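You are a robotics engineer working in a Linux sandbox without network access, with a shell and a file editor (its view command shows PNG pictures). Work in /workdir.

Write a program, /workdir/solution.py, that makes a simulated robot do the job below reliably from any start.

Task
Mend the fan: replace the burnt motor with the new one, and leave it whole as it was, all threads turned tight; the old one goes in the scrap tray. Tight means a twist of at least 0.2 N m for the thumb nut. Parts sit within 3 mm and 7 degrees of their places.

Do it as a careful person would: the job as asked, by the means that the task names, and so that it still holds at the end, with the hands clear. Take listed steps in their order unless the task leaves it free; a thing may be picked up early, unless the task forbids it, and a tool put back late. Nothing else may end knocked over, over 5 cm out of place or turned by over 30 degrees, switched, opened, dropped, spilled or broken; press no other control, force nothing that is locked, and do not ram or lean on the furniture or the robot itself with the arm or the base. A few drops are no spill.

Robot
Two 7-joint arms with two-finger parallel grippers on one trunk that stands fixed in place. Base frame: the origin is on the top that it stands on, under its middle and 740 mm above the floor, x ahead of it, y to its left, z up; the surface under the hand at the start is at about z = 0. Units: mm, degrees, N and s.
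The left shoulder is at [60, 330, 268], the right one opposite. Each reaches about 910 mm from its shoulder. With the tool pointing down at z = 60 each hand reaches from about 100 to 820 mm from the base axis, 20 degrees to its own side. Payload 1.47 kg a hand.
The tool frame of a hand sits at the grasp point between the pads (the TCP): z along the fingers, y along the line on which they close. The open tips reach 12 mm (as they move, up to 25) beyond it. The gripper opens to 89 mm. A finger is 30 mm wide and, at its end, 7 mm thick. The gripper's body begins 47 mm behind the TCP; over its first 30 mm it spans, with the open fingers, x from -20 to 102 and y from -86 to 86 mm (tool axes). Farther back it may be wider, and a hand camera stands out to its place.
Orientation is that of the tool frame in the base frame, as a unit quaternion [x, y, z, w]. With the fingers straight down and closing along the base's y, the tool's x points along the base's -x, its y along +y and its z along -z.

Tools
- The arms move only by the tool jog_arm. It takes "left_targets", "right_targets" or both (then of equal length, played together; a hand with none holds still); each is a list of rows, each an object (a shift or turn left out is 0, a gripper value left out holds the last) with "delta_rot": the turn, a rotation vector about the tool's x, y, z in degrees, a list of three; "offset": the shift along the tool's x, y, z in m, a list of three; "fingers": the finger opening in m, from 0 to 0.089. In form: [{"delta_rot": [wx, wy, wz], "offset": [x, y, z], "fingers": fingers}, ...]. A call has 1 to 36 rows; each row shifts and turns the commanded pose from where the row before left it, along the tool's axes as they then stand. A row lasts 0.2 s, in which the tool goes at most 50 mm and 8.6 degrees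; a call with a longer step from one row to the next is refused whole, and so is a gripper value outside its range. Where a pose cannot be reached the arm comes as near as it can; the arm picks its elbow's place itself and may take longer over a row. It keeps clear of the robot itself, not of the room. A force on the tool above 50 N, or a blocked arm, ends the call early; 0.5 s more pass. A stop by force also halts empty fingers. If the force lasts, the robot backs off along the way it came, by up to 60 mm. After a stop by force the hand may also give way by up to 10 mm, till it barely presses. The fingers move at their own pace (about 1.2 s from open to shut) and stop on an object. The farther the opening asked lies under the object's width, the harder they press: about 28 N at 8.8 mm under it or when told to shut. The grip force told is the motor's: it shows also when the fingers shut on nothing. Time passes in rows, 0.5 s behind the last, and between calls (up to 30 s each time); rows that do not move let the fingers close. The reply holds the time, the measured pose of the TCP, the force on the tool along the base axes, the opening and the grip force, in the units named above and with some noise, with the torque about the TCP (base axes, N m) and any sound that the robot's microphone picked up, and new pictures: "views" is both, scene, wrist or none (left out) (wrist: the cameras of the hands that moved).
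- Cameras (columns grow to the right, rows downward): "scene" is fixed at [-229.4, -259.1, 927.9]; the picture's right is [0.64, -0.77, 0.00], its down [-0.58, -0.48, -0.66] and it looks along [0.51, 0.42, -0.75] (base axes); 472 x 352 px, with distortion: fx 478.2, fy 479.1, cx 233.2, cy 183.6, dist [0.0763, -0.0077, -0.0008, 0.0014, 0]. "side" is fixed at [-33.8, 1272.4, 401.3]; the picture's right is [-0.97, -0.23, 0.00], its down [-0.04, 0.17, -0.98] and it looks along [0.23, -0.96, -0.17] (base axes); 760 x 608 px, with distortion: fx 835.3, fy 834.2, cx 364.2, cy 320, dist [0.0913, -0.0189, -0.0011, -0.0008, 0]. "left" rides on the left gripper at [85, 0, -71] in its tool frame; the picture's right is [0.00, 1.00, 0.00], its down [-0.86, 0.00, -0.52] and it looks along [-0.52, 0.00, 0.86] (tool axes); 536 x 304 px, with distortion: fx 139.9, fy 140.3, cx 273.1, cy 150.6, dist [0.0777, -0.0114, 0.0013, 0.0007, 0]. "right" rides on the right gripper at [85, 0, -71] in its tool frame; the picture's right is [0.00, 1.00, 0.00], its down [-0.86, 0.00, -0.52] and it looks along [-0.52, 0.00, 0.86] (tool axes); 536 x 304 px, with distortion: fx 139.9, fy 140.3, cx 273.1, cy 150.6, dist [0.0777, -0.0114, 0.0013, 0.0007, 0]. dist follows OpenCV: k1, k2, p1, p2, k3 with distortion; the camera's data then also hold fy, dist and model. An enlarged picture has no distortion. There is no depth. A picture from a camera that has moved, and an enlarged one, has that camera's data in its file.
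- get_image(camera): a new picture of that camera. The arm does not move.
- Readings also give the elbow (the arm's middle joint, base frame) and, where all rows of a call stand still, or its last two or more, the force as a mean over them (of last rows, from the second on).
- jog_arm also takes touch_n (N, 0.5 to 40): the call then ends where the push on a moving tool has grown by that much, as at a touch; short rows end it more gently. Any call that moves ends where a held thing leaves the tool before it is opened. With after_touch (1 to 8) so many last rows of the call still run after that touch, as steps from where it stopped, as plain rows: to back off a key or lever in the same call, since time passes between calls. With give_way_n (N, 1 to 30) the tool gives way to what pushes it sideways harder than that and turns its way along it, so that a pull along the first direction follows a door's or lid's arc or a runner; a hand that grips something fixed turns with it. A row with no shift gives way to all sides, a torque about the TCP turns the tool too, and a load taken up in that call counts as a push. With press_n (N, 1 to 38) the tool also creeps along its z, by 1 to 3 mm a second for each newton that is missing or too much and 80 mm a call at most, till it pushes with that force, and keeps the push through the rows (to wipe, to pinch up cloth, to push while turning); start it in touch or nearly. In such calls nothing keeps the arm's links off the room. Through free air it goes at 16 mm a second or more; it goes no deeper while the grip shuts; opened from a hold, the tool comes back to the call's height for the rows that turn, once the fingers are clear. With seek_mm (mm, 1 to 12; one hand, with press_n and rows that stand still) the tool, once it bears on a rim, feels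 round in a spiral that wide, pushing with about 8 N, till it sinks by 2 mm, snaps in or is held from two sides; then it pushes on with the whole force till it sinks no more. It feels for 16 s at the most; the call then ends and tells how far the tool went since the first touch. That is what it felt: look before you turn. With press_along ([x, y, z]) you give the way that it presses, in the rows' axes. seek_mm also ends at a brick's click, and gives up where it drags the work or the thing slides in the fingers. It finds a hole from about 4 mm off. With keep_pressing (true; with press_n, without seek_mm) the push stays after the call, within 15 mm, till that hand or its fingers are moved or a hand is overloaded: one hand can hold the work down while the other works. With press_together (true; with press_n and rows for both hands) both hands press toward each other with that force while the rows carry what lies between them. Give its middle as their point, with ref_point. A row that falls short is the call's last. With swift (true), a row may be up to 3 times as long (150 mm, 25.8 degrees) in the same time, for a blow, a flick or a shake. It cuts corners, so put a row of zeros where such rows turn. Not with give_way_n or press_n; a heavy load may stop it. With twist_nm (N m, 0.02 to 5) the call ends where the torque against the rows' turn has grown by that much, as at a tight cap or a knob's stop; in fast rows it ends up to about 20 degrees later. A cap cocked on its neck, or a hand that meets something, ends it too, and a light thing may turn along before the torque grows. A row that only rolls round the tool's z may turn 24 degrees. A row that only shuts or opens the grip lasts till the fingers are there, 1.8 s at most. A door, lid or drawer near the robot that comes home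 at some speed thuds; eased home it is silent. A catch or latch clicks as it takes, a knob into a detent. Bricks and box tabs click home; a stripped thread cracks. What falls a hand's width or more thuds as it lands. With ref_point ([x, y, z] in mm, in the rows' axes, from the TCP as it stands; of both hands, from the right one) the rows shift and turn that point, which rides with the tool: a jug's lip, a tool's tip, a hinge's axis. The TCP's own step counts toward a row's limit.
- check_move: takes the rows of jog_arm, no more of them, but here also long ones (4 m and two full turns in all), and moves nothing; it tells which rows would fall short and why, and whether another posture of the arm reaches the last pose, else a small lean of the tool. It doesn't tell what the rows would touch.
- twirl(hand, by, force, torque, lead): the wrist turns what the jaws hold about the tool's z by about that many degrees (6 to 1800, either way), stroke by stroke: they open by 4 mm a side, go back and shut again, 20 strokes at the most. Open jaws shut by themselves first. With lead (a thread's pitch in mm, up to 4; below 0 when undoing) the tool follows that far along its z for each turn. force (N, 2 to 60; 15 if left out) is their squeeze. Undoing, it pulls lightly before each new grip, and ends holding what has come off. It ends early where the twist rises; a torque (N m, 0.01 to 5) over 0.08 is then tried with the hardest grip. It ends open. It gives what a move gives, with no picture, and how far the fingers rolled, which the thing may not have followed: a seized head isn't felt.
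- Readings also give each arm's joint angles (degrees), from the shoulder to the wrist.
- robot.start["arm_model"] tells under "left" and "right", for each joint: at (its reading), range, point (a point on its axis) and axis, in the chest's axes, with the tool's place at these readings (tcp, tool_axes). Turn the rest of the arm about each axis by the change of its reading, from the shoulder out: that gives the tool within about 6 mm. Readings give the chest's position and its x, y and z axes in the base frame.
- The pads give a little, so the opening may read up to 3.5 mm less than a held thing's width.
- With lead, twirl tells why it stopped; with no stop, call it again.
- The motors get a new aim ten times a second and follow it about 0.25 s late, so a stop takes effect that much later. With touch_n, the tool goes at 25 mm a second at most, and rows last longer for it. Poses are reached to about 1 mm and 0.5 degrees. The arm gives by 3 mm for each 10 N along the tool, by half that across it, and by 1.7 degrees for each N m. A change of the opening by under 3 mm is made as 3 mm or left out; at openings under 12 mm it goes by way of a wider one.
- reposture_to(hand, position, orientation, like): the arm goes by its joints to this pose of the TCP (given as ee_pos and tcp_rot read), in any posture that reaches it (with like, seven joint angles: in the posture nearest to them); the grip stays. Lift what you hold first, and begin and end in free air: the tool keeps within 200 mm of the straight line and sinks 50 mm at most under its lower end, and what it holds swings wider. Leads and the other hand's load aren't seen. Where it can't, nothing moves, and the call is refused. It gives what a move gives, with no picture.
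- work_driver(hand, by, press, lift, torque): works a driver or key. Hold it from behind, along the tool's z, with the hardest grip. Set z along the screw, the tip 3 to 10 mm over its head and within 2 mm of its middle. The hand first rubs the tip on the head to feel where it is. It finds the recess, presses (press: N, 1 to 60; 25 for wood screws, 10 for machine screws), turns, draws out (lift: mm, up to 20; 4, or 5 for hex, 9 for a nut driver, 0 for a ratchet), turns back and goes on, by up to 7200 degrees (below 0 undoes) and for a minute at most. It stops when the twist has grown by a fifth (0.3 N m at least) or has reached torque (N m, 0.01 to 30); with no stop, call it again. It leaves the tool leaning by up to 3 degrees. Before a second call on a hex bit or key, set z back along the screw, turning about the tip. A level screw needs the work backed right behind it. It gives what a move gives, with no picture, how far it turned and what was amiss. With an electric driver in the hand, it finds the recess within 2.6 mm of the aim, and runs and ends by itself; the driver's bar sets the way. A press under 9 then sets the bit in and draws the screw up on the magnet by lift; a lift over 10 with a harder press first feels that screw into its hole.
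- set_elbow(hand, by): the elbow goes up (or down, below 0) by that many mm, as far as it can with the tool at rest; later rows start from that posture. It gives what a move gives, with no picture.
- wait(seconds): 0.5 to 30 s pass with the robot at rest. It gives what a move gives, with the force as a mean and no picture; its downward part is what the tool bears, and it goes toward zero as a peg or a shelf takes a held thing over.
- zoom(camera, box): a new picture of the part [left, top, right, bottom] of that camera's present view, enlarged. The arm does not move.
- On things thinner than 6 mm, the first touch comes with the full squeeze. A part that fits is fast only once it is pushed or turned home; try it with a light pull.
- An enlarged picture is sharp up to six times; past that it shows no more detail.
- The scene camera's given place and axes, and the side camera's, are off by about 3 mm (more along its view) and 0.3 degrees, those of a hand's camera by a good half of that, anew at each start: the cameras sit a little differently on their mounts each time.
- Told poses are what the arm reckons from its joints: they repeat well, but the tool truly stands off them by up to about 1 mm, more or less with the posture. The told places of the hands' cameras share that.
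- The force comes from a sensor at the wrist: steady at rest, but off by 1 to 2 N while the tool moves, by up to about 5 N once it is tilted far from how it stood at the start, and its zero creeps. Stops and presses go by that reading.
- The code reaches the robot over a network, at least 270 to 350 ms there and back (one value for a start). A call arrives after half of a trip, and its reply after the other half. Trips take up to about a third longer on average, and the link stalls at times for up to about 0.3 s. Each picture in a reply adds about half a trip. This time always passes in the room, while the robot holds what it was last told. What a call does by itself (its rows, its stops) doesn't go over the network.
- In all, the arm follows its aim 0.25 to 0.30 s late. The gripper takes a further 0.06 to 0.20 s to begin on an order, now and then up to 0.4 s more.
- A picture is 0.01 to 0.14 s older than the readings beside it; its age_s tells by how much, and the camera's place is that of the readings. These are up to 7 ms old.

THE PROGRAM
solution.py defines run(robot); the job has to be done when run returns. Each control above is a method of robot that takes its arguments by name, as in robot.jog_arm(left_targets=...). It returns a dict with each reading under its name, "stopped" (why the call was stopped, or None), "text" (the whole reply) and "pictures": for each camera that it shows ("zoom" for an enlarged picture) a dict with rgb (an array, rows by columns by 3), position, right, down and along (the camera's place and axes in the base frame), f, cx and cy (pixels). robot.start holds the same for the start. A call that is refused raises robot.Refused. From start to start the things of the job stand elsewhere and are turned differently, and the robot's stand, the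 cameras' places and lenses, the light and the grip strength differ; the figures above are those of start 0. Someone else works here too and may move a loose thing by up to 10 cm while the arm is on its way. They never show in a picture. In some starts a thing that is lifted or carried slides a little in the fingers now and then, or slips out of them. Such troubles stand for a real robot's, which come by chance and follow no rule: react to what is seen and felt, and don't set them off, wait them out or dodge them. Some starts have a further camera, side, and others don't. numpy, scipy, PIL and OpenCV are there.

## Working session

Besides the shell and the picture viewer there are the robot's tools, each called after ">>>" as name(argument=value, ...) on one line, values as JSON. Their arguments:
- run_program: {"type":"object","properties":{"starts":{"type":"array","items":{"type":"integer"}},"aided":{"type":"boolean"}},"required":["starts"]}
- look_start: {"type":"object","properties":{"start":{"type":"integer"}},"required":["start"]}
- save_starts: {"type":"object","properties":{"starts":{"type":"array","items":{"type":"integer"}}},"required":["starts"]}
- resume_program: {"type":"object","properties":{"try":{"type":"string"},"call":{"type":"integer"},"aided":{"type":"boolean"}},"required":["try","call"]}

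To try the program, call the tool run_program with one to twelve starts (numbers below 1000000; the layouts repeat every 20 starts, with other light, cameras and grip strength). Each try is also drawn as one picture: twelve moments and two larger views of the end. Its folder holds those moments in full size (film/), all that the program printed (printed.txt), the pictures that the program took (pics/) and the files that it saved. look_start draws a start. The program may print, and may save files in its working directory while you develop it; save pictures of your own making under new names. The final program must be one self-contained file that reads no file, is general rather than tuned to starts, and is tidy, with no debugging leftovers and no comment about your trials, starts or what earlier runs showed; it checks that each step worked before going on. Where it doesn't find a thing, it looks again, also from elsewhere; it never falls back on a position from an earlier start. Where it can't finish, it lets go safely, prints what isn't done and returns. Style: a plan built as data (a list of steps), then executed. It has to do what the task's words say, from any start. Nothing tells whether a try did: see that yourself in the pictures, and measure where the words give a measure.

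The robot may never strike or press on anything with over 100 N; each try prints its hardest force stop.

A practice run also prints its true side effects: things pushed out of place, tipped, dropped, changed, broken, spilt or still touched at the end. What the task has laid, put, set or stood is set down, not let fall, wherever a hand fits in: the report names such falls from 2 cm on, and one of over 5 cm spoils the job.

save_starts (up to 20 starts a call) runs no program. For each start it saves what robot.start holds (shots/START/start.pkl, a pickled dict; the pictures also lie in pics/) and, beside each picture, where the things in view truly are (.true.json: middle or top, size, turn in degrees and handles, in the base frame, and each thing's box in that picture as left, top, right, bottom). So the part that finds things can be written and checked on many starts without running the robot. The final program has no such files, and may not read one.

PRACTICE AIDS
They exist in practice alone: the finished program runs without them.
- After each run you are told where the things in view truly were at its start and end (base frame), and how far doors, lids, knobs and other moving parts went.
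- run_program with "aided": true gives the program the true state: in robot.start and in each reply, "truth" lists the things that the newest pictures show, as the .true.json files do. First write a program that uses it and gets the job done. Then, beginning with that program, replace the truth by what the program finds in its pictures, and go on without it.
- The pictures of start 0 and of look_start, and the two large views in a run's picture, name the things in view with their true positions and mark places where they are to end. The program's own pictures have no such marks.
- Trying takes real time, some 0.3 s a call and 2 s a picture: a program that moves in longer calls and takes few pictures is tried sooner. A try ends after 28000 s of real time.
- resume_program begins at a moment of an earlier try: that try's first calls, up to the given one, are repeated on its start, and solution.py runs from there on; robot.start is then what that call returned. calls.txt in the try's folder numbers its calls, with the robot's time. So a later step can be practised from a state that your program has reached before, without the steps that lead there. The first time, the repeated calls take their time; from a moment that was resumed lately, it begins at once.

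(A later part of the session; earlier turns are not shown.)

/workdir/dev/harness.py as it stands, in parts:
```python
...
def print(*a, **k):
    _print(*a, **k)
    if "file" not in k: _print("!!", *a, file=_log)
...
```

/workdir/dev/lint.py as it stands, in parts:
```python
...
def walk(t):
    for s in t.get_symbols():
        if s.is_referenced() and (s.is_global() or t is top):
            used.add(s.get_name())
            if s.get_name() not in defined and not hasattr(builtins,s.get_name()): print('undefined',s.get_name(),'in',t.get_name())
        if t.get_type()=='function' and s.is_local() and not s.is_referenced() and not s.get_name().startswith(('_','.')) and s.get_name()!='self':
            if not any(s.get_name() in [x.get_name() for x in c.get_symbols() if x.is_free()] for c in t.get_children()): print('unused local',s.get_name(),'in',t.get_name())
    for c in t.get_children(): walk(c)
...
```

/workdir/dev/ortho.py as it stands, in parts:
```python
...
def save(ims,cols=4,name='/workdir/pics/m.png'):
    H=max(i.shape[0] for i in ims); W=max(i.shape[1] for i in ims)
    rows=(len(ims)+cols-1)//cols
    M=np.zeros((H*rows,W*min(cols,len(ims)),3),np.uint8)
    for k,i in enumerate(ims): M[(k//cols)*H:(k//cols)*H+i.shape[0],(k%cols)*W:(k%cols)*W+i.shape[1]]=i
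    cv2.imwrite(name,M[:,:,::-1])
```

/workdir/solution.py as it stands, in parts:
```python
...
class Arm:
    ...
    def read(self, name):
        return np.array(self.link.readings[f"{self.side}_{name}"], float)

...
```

>>> run_program(starts=[110,111,112,113,114,115,116,117,118,119])

```text
start 110: the program ran to its end; ended at 1522 s after 703 calls; force stops 0; side effects: none; picture: runs/042_start110/film.png
truly, at the start (base frame, mm): new motor middle [251.0, 367.0, 41.0], turned 78.0 degrees; motor bridge middle [180.0, 60.0, 46.0], turned -90.0 degrees; fan wheel middle [181.0, 59.0, 86.0], turned -90.0 degrees; thumb nut middle [180.0, 114.0, 60.0], turned -90.0 degrees; fan guard middle [180.0, 60.0, 112.0], turned -90.0 degrees; burnt motor middle [194.0, 60.0, 47.0], turned -90.0 degrees; scrap top [240.0, -300.0, 4.0], turned -90.0 degrees; leaflet middle [459.0, 63.0, 133.0], turned -84.0 degrees; fan frame middle [180.0, 60.0, 53.0], turned -90.0 degrees; scrap tray middle [240.0, -300.0, 18.0], turned -90.0 degrees
truly, at the end (base frame, mm): new motor middle [193.0, 57.0, 47.0], turned -89.0 degrees; grommet middle [179.0, 56.0, 45.0], turned -89.0 degrees; motor bridge middle [179.0, 56.0, 46.0], turned -90.0 degrees; fan wheel middle [180.0, 55.0, 86.0], turned -90.0 degrees; thumb nut middle [179.0, 111.0, 60.0], turned 71.0 degrees; thumb nut middle [179.0, 3.0, 60.0], turned -125.0 degrees; fan guard middle [179.0, 57.0, 112.0], turned -90.0 degrees; burnt motor middle [253.0, -300.0, 45.0], turned -90.0 degrees; scrap top [240.0, -300.0, 4.0], turned -90.0 degrees
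The fan is mended.

start 111: the program ran to its end; ended at 1647 s after 772 calls; force stops 0; side effects: none; picture: runs/042_start111/film.png
truly, at the start (base frame, mm): new motor middle [184.0, 297.0, 41.0], turned 63.0 degrees; motor bridge middle [180.0, 60.0, 46.0], turned -90.0 degrees; fan wheel middle [181.0, 59.0, 86.0], turned -90.0 degrees; thumb nut middle [180.0, 114.0, 60.0], turned -90.0 degrees; thumb nut middle [180.0, 6.0, 60.0], turned -90.0 degrees; fan guard middle [180.0, 60.0, 112.0], turned -90.0 degrees; burnt motor middle [194.0, 60.0, 47.0], turned -90.0 degrees; scrap top [240.0, -300.0, 4.0], turned -90.0 degrees; leaflet middle [425.0, 45.0, 133.0], turned -81.0 degrees; fan frame middle [180.0, 60.0, 53.0], turned -90.0 degrees
truly, at the end (base frame, mm): new motor middle [192.0, 61.0, 47.0], turned -91.0 degrees; grommet middle [179.0, 61.0, 45.0], turned -90.0 degrees; motor bridge middle [178.0, 61.0, 46.0], turned -90.0 degrees; fan wheel middle [180.0, 60.0, 86.0], turned -90.0 degrees; thumb nut middle [179.0, 115.0, 60.0], turned 68.0 degrees; thumb nut middle [178.0, 7.0, 60.0], turned 63.0 degrees; fan guard middle [179.0, 61.0, 112.0], turned -90.0 degrees; burnt motor middle [254.0, -302.0, 45.0], turned -90.0 degrees; scrap top [240.0, -300.0, 4.0], turned -90.0 degrees
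Beginning a step again: the fingers missed the guard
The fan is mended.

start 112: the program ran to its end; ended at 1462 s after 691 calls; force stops 0; side effects: none; picture: runs/042_start112/film.png
truly, at the start (base frame, mm): new motor middle [311.0, 303.0, 41.0], turned 70.0 degrees; grommet middle [180.0, 60.0, 45.0], turned -90.0 degrees; motor bridge middle [180.0, 60.0, 46.0], turned -90.0 degrees; fan wheel middle [181.0, 59.0, 86.0], turned -90.0 degrees; thumb nut middle [180.0, 114.0, 60.0], turned -90.0 degrees; thumb nut middle [180.0, 6.0, 60.0], turned -90.0 degrees; fan guard middle [180.0, 60.0, 112.0], turned -90.0 degrees; burnt motor middle [194.0, 60.0, 47.0], turned -90.0 degrees; scrap top [240.0, -300.0, 4.0], turned -90.0 degrees; leaflet middle [472.0, 20.0, 133.0], turned -97.0 degrees; fan frame middle [180.0, 60.0, 53.0], turned -90.0 degrees; scrap tray middle [240.0, -300.0, 18.0], turned -90.0 degrees
truly, at the end (base frame, mm): new motor middle [193.0, 64.0, 47.0], turned -91.0 degrees; grommet middle [179.0, 64.0, 45.0], turned -92.0 degrees; motor bridge middle [180.0, 63.0, 46.0], turned -90.0 degrees; fan wheel middle [180.0, 63.0, 86.0], turned -90.0 degrees; thumb nut middle [179.0, 117.0, 60.0], turned 74.0 degrees; thumb nut middle [179.0, 9.0, 60.0], turned -117.0 degrees; fan guard middle [179.0, 63.0, 112.0], turned -90.0 degrees; burnt motor middle [252.0, -300.0, 45.0], turned -90.0 degrees; scrap top [240.0, -300.0, 4.0], turned -90.0 degrees
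The fan is mended.

start 113: the program ran to its end; ended at 1594 s after 721 calls; force stops 0; side effects: none; picture: runs/042_start113/film.png
truly, at the start (base frame, mm): new motor middle [211.0, 359.0, 41.0], turned 145.0 degrees; grommet middle [180.0, 60.0, 45.0], turned -90.0 degrees; motor bridge middle [180.0, 60.0, 46.0], turned -90.0 degrees; fan wheel middle [181.0, 59.0, 86.0], turned -90.0 degrees; thumb nut middle [180.0, 114.0, 60.0], turned -90.0 degrees; thumb nut middle [180.0, 6.0, 60.0], turned -90.0 degrees; fan guard middle [180.0, 60.0, 112.0], turned -90.0 degrees; burnt motor middle [194.0, 60.0, 47.0], turned -90.0 degrees; scrap top [240.0, -300.0, 4.0], turned -90.0 degrees; leaflet middle [471.0, 82.0, 133.0], turned -98.0 degrees
truly, at the end (base frame, mm): new motor middle [192.0, 62.0, 47.0], turned -90.0 degrees; grommet middle [179.0, 61.0, 45.0], turned -90.0 degrees; motor bridge middle [179.0, 61.0, 46.0], turned -90.0 degrees; fan wheel middle [180.0, 61.0, 86.0], turned -90.0 degrees; thumb nut middle [179.0, 116.0, 60.0], turned 70.0 degrees; thumb nut middle [179.0, 8.0, 60.0], turned -128.0 degrees; fan guard middle [179.0, 62.0, 112.0], turned -90.0 degrees; burnt motor middle [253.0, -299.0, 45.0], turned -90.0 degrees; scrap top [240.0, -300.0, 4.0], turned -90.0 degrees
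Beginning a step again: the wheel slipped out of the fingers
Beginning a step again: the burnt motor slipped out of the fingers
The fan is mended.

start 114: the program ran to its end; ended at 1527 s after 720 calls; force stops 0; side effects: none; picture: runs/042_start114/film.png
truly, at the start (base frame, mm): new motor middle [72.0, 138.0, 41.0], turned -161.0 degrees; grommet middle [180.0, -140.0, 45.0], turned -90.0 degrees; motor bridge middle [180.0, -140.0, 46.0], turned -90.0 degrees; fan wheel middle [181.0, -141.0, 86.0], turned -90.0 degrees; thumb nut middle [180.0, -86.0, 60.0], turned -90.0 degrees; thumb nut middle [180.0, -194.0, 60.0], turned -90.0 degrees; fan guard middle [180.0, -140.0, 112.0], turned -90.0 degrees; burnt motor middle [194.0, -140.0, 47.0], turned -90.0 degrees; scrap top [240.0, -500.0, 4.0], turned -90.0 degrees; leaflet middle [435.0, -94.0, 133.0], turned -102.0 degrees; scrap tray middle [240.0, -500.0, 18.0], turned -90.0 degrees; fan frame middle [180.0, -140.0, 53.0], turned -90.0 degrees
truly, at the end (base frame, mm): new motor middle [194.0, -138.0, 47.0], turned -90.0 degrees; grommet middle [181.0, -138.0, 45.0], turned -90.0 degrees; motor bridge middle [181.0, -138.0, 46.0], turned -90.0 degrees; fan wheel middle [181.0, -139.0, 86.0], turned -90.0 degrees; thumb nut middle [180.0, -84.0, 60.0], turned 70.0 degrees; thumb nut middle [180.0, -192.0, 60.0], turned 131.0 degrees; fan guard middle [180.0, -138.0, 112.0], turned -90.0 degrees; burnt motor middle [253.0, -500.0, 45.0], turned -90.0 degrees; scrap top [240.0, -500.0, 4.0], turned -90.0 degrees; scrap tray middle [240.0, -500.0, 18.0], turned -90.0 degrees
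The fan is mended.

start 115: the program ran to its end; ended at 1446 s after 702 calls; force stops 0; side effects: none; picture: runs/042_start115/film.png
truly, at the start (base frame, mm): new motor middle [245.0, 206.0, 41.0], turned -64.0 degrees; grommet middle [180.0, 60.0, 45.0], turned -90.0 degrees; motor bridge middle [180.0, 60.0, 46.0], turned -90.0 degrees; fan wheel middle [181.0, 59.0, 86.0], turned -90.0 degrees; thumb nut middle [180.0, 114.0, 60.0], turned -90.0 degrees; thumb nut middle [180.0, 6.0, 60.0], turned -90.0 degrees; fan guard middle [180.0, 60.0, 112.0], turned -90.0 degrees; burnt motor middle [194.0, 60.0, 47.0], turned -90.0 degrees; scrap top [240.0, -300.0, 4.0], turned -90.0 degrees; leaflet middle [473.0, -67.0, 133.0], turned -101.0 degrees; fan frame middle [180.0, 60.0, 53.0], turned -90.0 degrees; scrap tray middle [240.0, -300.0, 18.0], turned -90.0 degrees
truly, at the end (base frame, mm): new motor middle [193.0, 57.0, 47.0], turned -90.0 degrees; grommet middle [179.0, 57.0, 45.0], turned -90.0 degrees; motor bridge middle [179.0, 57.0, 46.0], turned -90.0 degrees; fan wheel middle [180.0, 56.0, 86.0], turned -90.0 degrees; thumb nut middle [179.0, 111.0, 60.0], turned -166.0 degrees; thumb nut middle [179.0, 3.0, 60.0], turned -114.0 degrees; fan guard middle [179.0, 57.0, 112.0], turned -90.0 degrees; burnt motor middle [253.0, -301.0, 45.0], turned -91.0 degrees; scrap top [240.0, -300.0, 4.0], turned -90.0 degrees
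The fan is mended.

start 116: the program ran to its end; ended at 1459 s after 701 calls; force stops 0; side effects: none; picture: runs/042_start116/film.png
truly, at the start (base frame, mm): new motor middle [295.0, 269.0, 41.0], turned -140.0 degrees; motor bridge middle [180.0, 110.0, 46.0], turned -90.0 degrees; fan wheel middle [181.0, 109.0, 86.0], turned -90.0 degrees; thumb nut middle [180.0, 164.0, 60.0], turned -90.0 degrees; thumb nut middle [180.0, 56.0, 60.0], turned -90.0 degrees; fan guard middle [180.0, 110.0, 112.0], turned -90.0 degrees; burnt motor middle [194.0, 110.0, 47.0], turned -90.0 degrees; scrap top [240.0, -250.0, 4.0], turned -90.0 degrees; leaflet middle [518.0, 142.0, 133.0], turned -87.0 degrees; fan frame middle [180.0, 110.0, 53.0], turned -90.0 degrees
truly, at the end (base frame, mm): new motor middle [191.0, 114.0, 47.0], turned -91.0 degrees; motor bridge middle [177.0, 113.0, 46.0], turned -90.0 degrees; fan wheel middle [178.0, 113.0, 86.0], turned -90.0 degrees; thumb nut middle [178.0, 168.0, 60.0], turned 55.0 degrees; thumb nut middle [177.0, 60.0, 60.0], turned 176.0 degrees; fan guard middle [178.0, 114.0, 112.0], turned -91.0 degrees; burnt motor middle [253.0, -250.0, 45.0], turned -90.0 degrees; scrap top [240.0, -250.0, 4.0], turned -90.0 degrees
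The fan is mended.

start 117: the program ran to its end; ended at 1503 s after 721 calls; force stops 0; side effects: none; picture: runs/042_start117/film.png
truly, at the start (base frame, mm): new motor middle [193.0, 243.0, 41.0], turned 66.0 degrees; grommet middle [180.0, 10.0, 45.0], turned -90.0 degrees; motor bridge middle [180.0, 10.0, 46.0], turned -90.0 degrees; fan wheel middle [181.0, 9.0, 86.0], turned -90.0 degrees; thumb nut middle [180.0, 64.0, 60.0], turned -90.0 degrees; thumb nut middle [180.0, -44.0, 60.0], turned -90.0 degrees; fan guard middle [180.0, 10.0, 112.0], turned -90.0 degrees; burnt motor middle [194.0, 10.0, 47.0], turned -90.0 degrees; scrap top [240.0, -350.0, 4.0], turned -90.0 degrees; leaflet middle [437.0, -81.0, 133.0], turned -92.0 degrees; scrap tray middle [240.0, -350.0, 18.0], turned -90.0 degrees; fan frame middle [180.0, 10.0, 53.0], turned -90.0 degrees
truly, at the end (base frame, mm): new motor middle [192.0, 4.0, 47.0], turned -91.0 degrees; grommet middle [179.0, 5.0, 45.0], turned -74.0 degrees; motor bridge middle [178.0, 6.0, 46.0], turned -90.0 degrees; fan wheel middle [179.0, 3.0, 86.0], turned -90.0 degrees; thumb nut middle [179.0, 59.0, 60.0], turned 68.0 degrees; thumb nut middle [178.0, -49.0, 60.0], turned 59.0 degrees; fan guard middle [178.0, 5.0, 112.0], turned -90.0 degrees; burnt motor middle [253.0, -350.0, 45.0], turned -90.0 degrees; scrap top [240.0, -350.0, 4.0], turned -90.0 degrees
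Beginning a step again: the wheel slipped out of the fingers
Beginning a step again: the new motor is not where it was
The fan is mended.

start 118: the program ran to its end; ended at 1763 s after 817 calls; force stops 0; side effects: none; picture: runs/042_start118/film.png
truly, at the start (base frame, mm): new motor middle [59.0, 213.0, 41.0], turned -141.0 degrees; motor bridge middle [180.0, 10.0, 46.0], turned -90.0 degrees; fan wheel middle [181.0, 9.0, 86.0], turned -90.0 degrees; thumb nut middle [180.0, 64.0, 60.0], turned -90.0 degrees; thumb nut middle [180.0, -44.0, 60.0], turned -90.0 degrees; fan guard middle [180.0, 10.0, 112.0], turned -90.0 degrees; burnt motor middle [194.0, 10.0, 47.0], turned -90.0 degrees; scrap top [240.0, -350.0, 4.0], turned -90.0 degrees; leaflet middle [493.0, -66.0, 133.0], turned -83.0 degrees; fan frame middle [180.0, 10.0, 53.0], turned -90.0 degrees; scrap tray middle [240.0, -350.0, 18.0], turned -90.0 degrees
truly, at the end (base frame, mm): new motor middle [193.0, 3.0, 47.0], turned -91.0 degrees; grommet middle [179.0, 3.0, 45.0], turned -107.0 degrees; motor bridge middle [179.0, 2.0, 46.0], turned 89.0 degrees; fan wheel middle [180.0, 2.0, 86.0], turned -91.0 degrees; thumb nut middle [180.0, 57.0, 60.0], turned 67.0 degrees; thumb nut middle [178.0, -51.0, 60.0], turned -2.0 degrees; fan guard middle [179.0, 3.0, 112.0], turned -91.0 degrees; burnt motor middle [253.0, -349.0, 45.0], turned -90.0 degrees; scrap top [240.0, -350.0, 4.0], turned -90.0 degrees
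Beginning a step again: the bridge slipped out of the fingers
Beginning a step again: the bridge slipped out of the fingers
The fan is mended.

start 119: the program ran to its end; ended at 1565 s after 705 calls; force stops 0; side effects: none; picture: runs/042_start119/film.png
truly, at the start (base frame, mm): new motor middle [144.0, 159.0, 41.0], turned -75.0 degrees; grommet middle [180.0, -40.0, 45.0], turned -90.0 degrees; motor bridge middle [180.0, -40.0, 46.0], turned -90.0 degrees; fan wheel middle [181.0, -41.0, 86.0], turned -90.0 degrees; thumb nut middle [180.0, 14.0, 60.0], turned -90.0 degrees; thumb nut middle [180.0, -94.0, 60.0], turned -90.0 degrees; fan guard middle [180.0, -40.0, 112.0], turned -90.0 degrees; burnt motor middle [194.0, -40.0, 47.0], turned -90.0 degrees; scrap top [240.0, -400.0, 4.0], turned -90.0 degrees; leaflet middle [398.0, 4.0, 133.0], turned -92.0 degrees; scrap tray middle [240.0, -400.0, 18.0], turned -90.0 degrees
truly, at the end (base frame, mm): new motor middle [192.0, -38.0, 47.0], turned -90.0 degrees; grommet middle [179.0, -38.0, 45.0], turned -90.0 degrees; motor bridge middle [179.0, -38.0, 46.0], turned -90.0 degrees; fan wheel middle [180.0, -39.0, 86.0], turned -90.0 degrees; thumb nut middle [179.0, 16.0, 60.0], turned 75.0 degrees; thumb nut middle [179.0, -92.0, 60.0], turned 54.0 degrees; fan guard middle [179.0, -38.0, 112.0], turned -90.0 degrees; burnt motor middle [240.0, -386.0, 45.0], turned 0.0 degrees; scrap top [240.0, -400.0, 4.0], turned -90.0 degrees
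The fan is mended.
```

```bash
cd /workdir; cmp solution.py runs/042_start110/solution.py && echo same; sed -n '/^class Strokes/,/^# ---/p' src/f_job.py | head -85; python -c "
from PIL import Image, ImageDraw
import glob
W=Image.new('RGB',(1608,1224))
for k,n in enumerate(range(110,120)):
    f=sorted(glob.glob(f'runs/042_start{n}/pics/*_zoom.png'))[-1]
    i=Image.open(f).convert('RGB'); ImageDraw.Draw(i).text((3,3),str(n),fill='red'); W.paste(i,((k%3)*536,(k//3)*306))
W.save('/tmp/o.png')"
```

```text
same
class Strokes:
    """A hand that stands round a thumb nut and turns it by strokes; sense is 1 to do it up, -1 to undo it."""

    def __init__(self, arm, nut, sense):
        self.arm, self.nut, self.sense = arm, nut, sense
        self.middle, self.idle_twist = arm.aim, arm.twist

    @property
    def rolled(self):
        return self.sense * self.middle.turn_to(self.arm.aim)[2]

    def open_at(self, rolled):
        self.arm.set_fingers(self.arm.grip.opening)
        self.arm.move(self.arm.aim * upright(yaw=self.sense * (rolled - self.rolled)), turn=22)

    def regrip(self, bear_down=0.0):
        """Take the nut anew, and press on it with that force so that the fan does not turn along."""
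        arm, give = self.arm, bear_down * self.arm.GIVE[2]
        self.open_at(-self.nut.sweep)
        if give:
            arm.move(arm.aim.raised(give))
        self.idle_twist = arm.twist
        arm.set_fingers(0)
        if not arm.holds:
            self.nut.place = "lost"
            raise Trouble(f"the fingers missed the {self.nut.name}")
        if give:
            arm.move(arm.aim.raised(-give), step=1.5)

    def turn(self, angle, pace, twist=None):
        """Turn the nut by that angle at the most, at pace degrees a row; tells whether the twist was felt."""
        if not self.arm.holds or self.rolled > self.nut.sweep - 2:
            self.regrip()
        before = self.rolled
        angle = min(angle, self.nut.sweep - before)
        felt = self.arm.move(self.arm.aim * upright(yaw=self.sense * angle), turn=pace, twist=twist)
        self.nut.turns += self.sense * (self.rolled - before) / 360
        return felt

    def undo(self):
        """Turn the nut till it is past the end of its thread.  It is eased wherever it turns hard."""
        hard = True
        for _ in range(4 * THREAD + 10):
            if self.nut.turns < -0.3:
                return self.open_at(0)
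            if hard:
                self.regrip(bear_down=12)
                self.turn(40, 2)
                self.regrip()
            hard = self.turn(180, 8, twist=0.15)
        raise Trouble(f"the {self.nut.name} will not turn")

    def run_down(self):
        """Turn the nut till it bears, and tell whether that is at the far end of its thread."""
        while not self.turn(180, 8 if self.nut.turns < THREAD - 1 else 4, twist=0.1):
            if self.nut.turns > THREAD + 2:
                self.nut.turns = THREAD
                return False
        return self.nut.turns > THREAD - 1

    def tighten(self):
        """Turn on in small steps till the twist is half as much again as what counts as tight, or the
        fingers have slid round on the nut.  It must have been well over what counts."""
        most = 0.0
        for step in range(36):
            if step % 9 == 0:
                self.regrip(bear_down=12)
            self.turn(4, 2.1)
            most = max(most, self.arm.twist - self.idle_twist)
            if most > 1.5 * TIGHT:
                break
        self.nut.turns = THREAD
        self.arm.set_fingers(self.arm.grip.opening)
        if most < 1.2 * TIGHT:
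            raise Trouble(f"the {self.nut.name} does not get tight")


# ----------------------------------------------------------------------------------------- job
```

View /tmp/o.png

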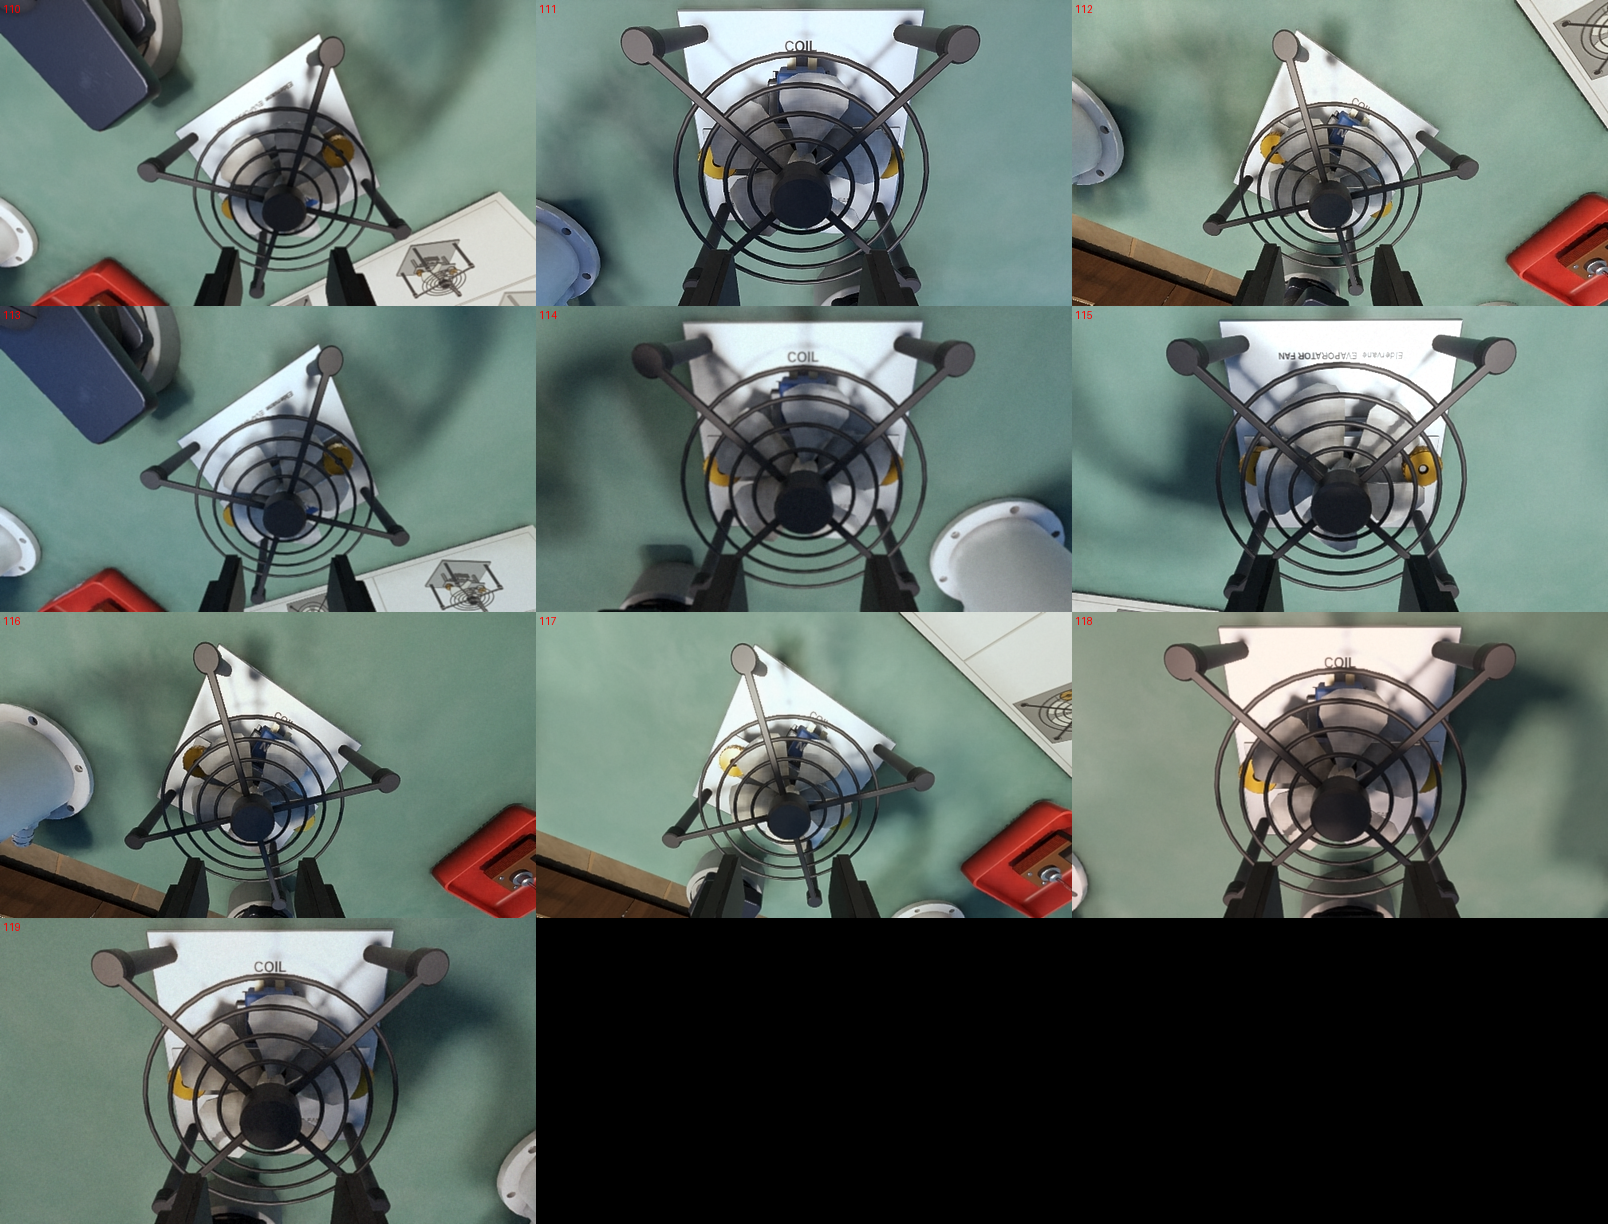

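```bash
cd /workdir; grep -n "BRIDGE = " -A4 src/b_shapes.py; python -c "
from PIL import Image, ImageDraw
import glob
fs=sorted(glob.glob('runs/042_start118/pics/*_zoom.png'))
print(len(fs), [f.split('/')[-1][:3] for f in fs])
sel=[f for f in fs if 255<int(f.split('/')[-1][:3])<640]
W=Image.new('RGB',(1600,1830))
for k,f in enumerate(sel[:60]):
    i=Image.open(f).convert('RGB'); i.thumbnail((320,183)); ImageDraw.Draw(i).text((3,3),f.split('/')[-1][:3],fill='red'); W.paste(i,((k%5)*320,(k//5)*183))
W.crop((0,0,1600,183*((min(len(sel),50)+4)//5))).save('/tmp/o.png')"
```

```text
37:BRIDGE = Shape(
38-    boxes=[(-16.7, 16.7, -65.6, 65.6, 9.9, 12.5), (-16.7, -15.3, -59, 59, 0, 9.9), (15.3, 16.7, -59, 59, 0, 9.9)],
39-    lines=[circle(radius, z, 0, y) for radius, y in zip((10.4, 3.65, 3.65), (0, *STUDS)) for z in (9.9, 12.5)],
40-    colours={"solid": [dots(rectangle(-13, 13, -62, 62, 12), 13)], "mat": [dots(rectangle(-22, 22, -71, 71, 12), 15)]},
41-    period=180, spacing=2.5)
102 ['011', '012', '013', '020', '021', '024', '025', '033', '034', '037', '038', '049', '066', '086', '097', '099', '100', '105', '117', '126', '129', '130', '134', '216', '225', '228', '305', '313', '318', '328', '337', '339', '341', '344', '367', '370', '372', '374', '378', '396', '400', '410', '411', '419', '422', '445', '447', '450', '452', '455', '457', '466', '467', '480', '481', '485', '487', '495', '508', '509', '514', '516', '528', '530', '532', '534', '556', '558', '560', '563', '566', '568', '577', '578', '607', '608', '612', '614', '622', '623', '705', '706', '709', '711', '720', '721', '803', '804', '808', '810', '818', '819', '831', '832', '835', '836', '840', '842', '850', '851', '881', '882']
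```

View /tmp/o.png

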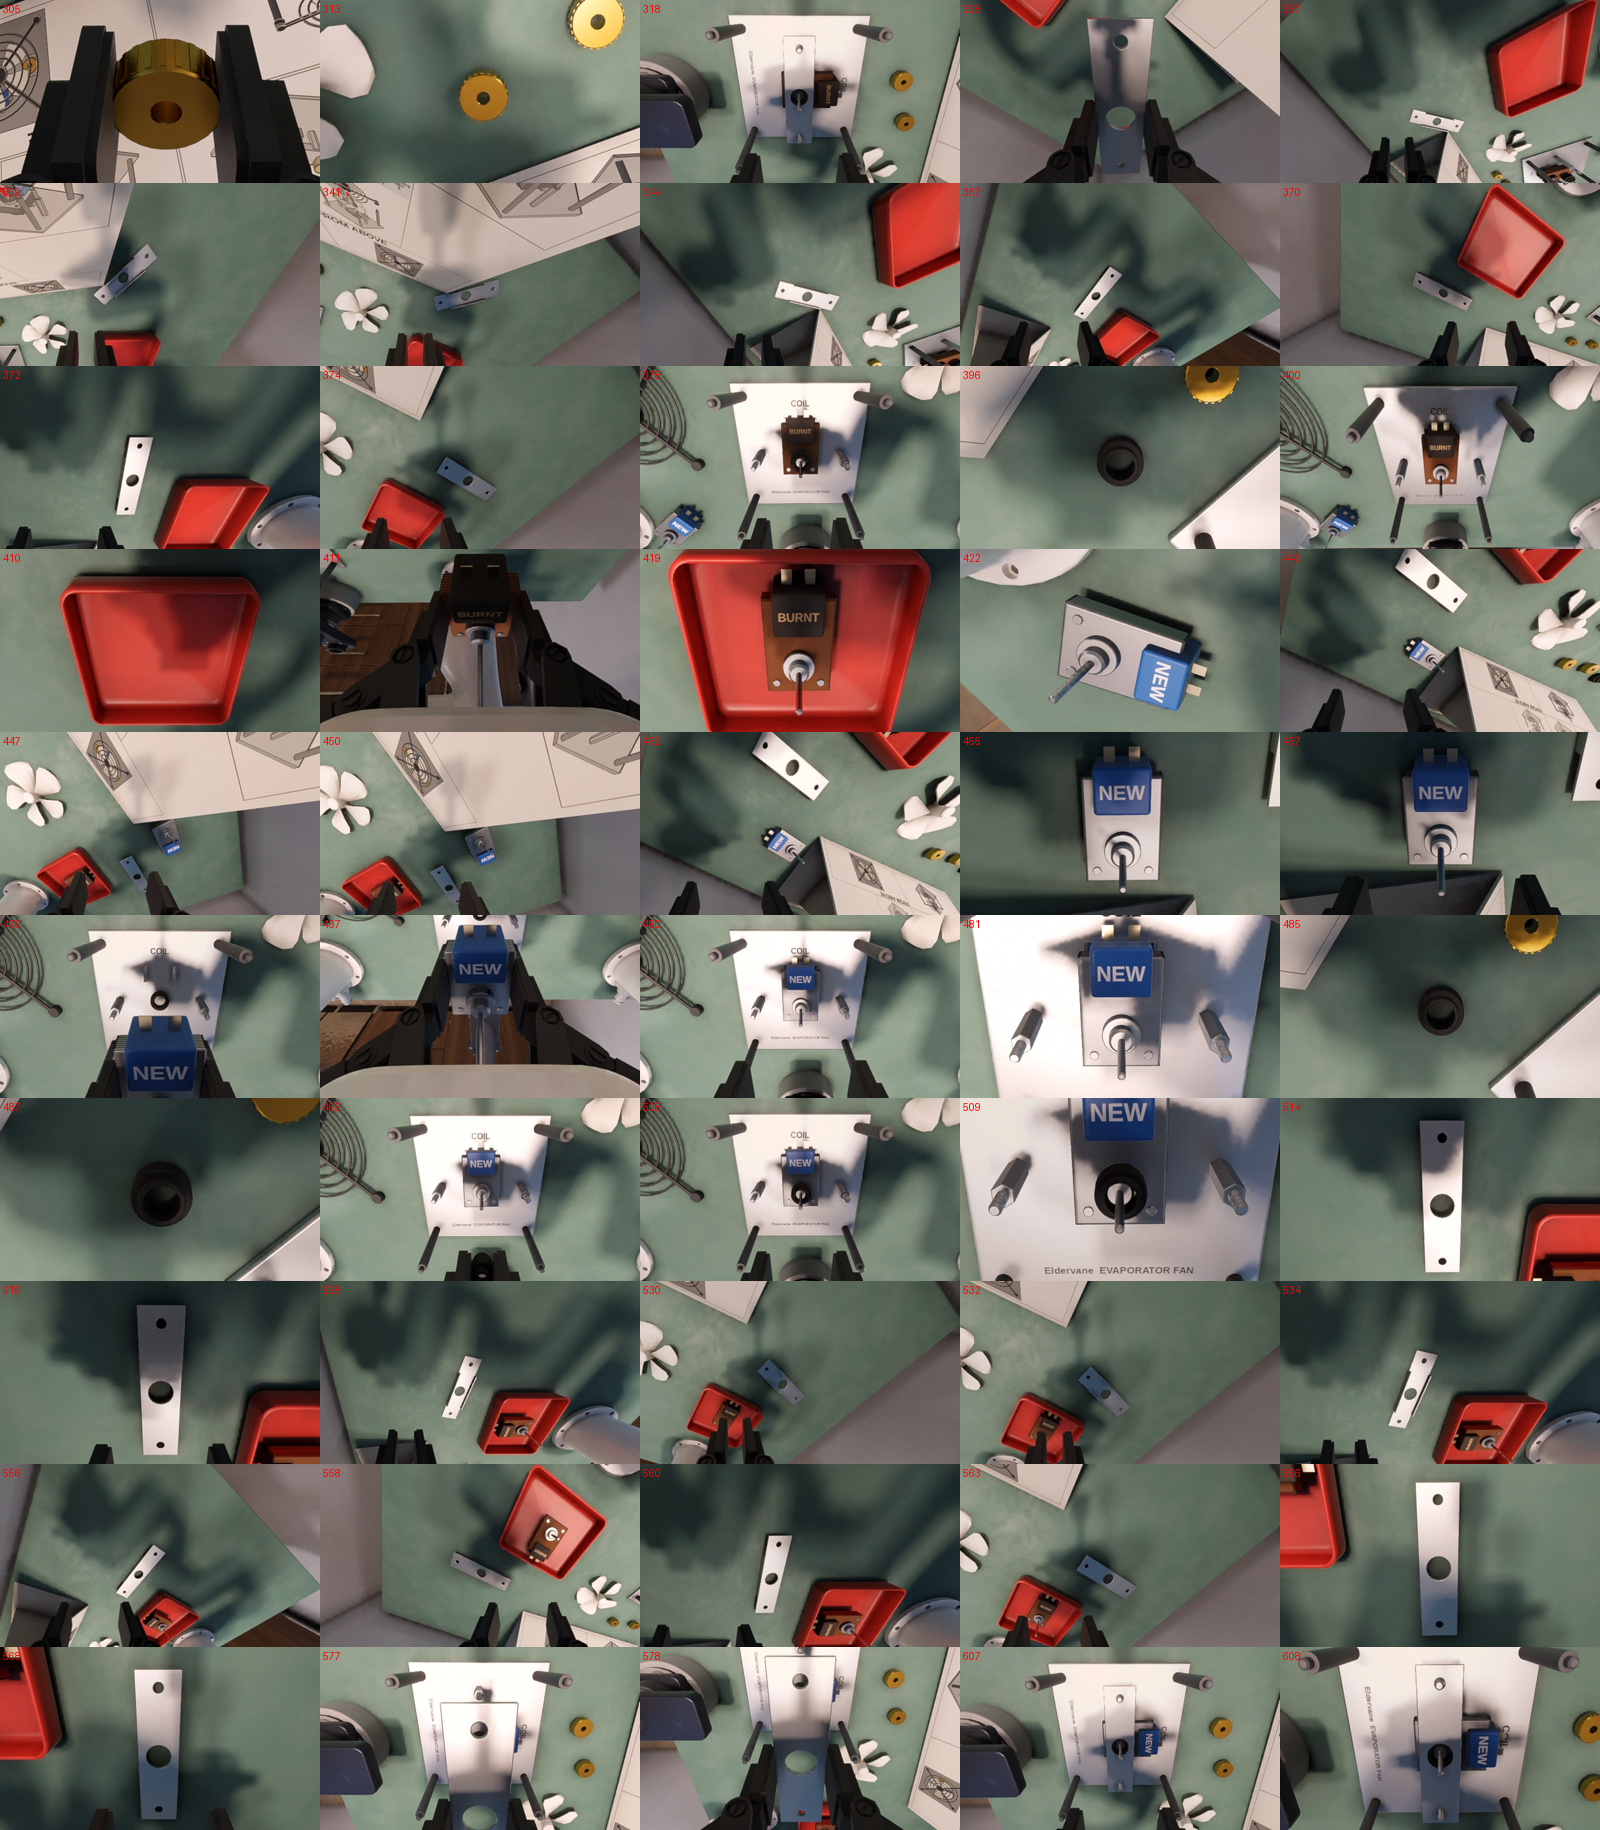

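```bash
cd /workdir; sed -n 1,20p solution.py; echo ...; grep -n -i "trial\|start \|earlier\|debug\|test\|truth\|run[s ]\|TODO\|pickle\|open(\|sleep" solution.py | grep -v "start[,.( ]*=\|start\.\|(start\|start)" | cut -c1-160; echo; grep -n "#" solution.py | grep -v "^[0-9]*:# ---" | cut -c1-150 | wc -l; grep -n "print(" solution.py; python -m pyflakes solution.py 2>&1 | head -3; python - <<'EOF'
import ast
t=ast.parse(open('/workdir/solution.py').read())
fs=[(n.end_lineno-n.lineno+1,n.name) for n in ast.walk(t) if isinstance(n,ast.FunctionDef)]
print(sorted(fs)[-6:], len(fs))
EOF
```

```text
"""Mend the fan: take it apart, swap the burnt motor for the new one and build it up again.

Everything is found with the hand cameras, by matching simple solid models of the parts to the
pictures.  Lengths are in mm, angles in degrees and forces in N; poses are in the base frame
unless said otherwise.  The job itself is the list PLAN at the end of this file.
"""
from contextlib import suppress
from dataclasses import dataclass, replace
from functools import lru_cache
from itertools import chain, islice, product
from operator import itemgetter

import cv2
import numpy as np
from scipy.ndimage import distance_transform_edt, maximum_filter1d
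from scipy.spatial.transform import Rotation


# ------------------------------------------------------------------------------------ geometry

...
112:    run = np.r_[0, np.cumsum(np.linalg.norm(steps, axis=1))]
541:    trials = np.random.default_rng(0).uniform(-1, 1, (2500, 6))
542:    trials[0] = state = np.zeros(6)
544:        hits = np.hstack([view.hits(shape, pose, others, spread * trials @ scale.T) for view in views])
547:        scores = hits.mean(1) * (1 - 0.04 * ((state + spread * trials) ** 2)[:, np.nonzero(play)[0]].mean(1))
548:        state = state + spread * trials[scores.argmax()]
621:    """Those items whose key is not near that of an earlier one."""
647:        for view, start in zip(views, starts):
648:            matched = start if round_ == 0 else place
747:    """The robot and its latest readings."""
1137:        there by its top.  The poses are the stroke's end, its middle, its start and the one above that."""

55
2072:                print(f"Beginning a step again: {trouble}")
2084:                print(f"While drawing back: {trouble}")
2116:            print(f"Giving up: {trouble}")
2118:            print("Not done:", "; ".join(f"{step.__name__} {', '.join(names)}".replace("_", " ").strip()
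2121:    print("The fan is mended.")
python3.13: No module named pyflakes
[(22, 'fit'), (24, 'routes'), (25, 'list_things'), (27, 'match'), (28, 'sweep'), (32, 'reach')] 195
```

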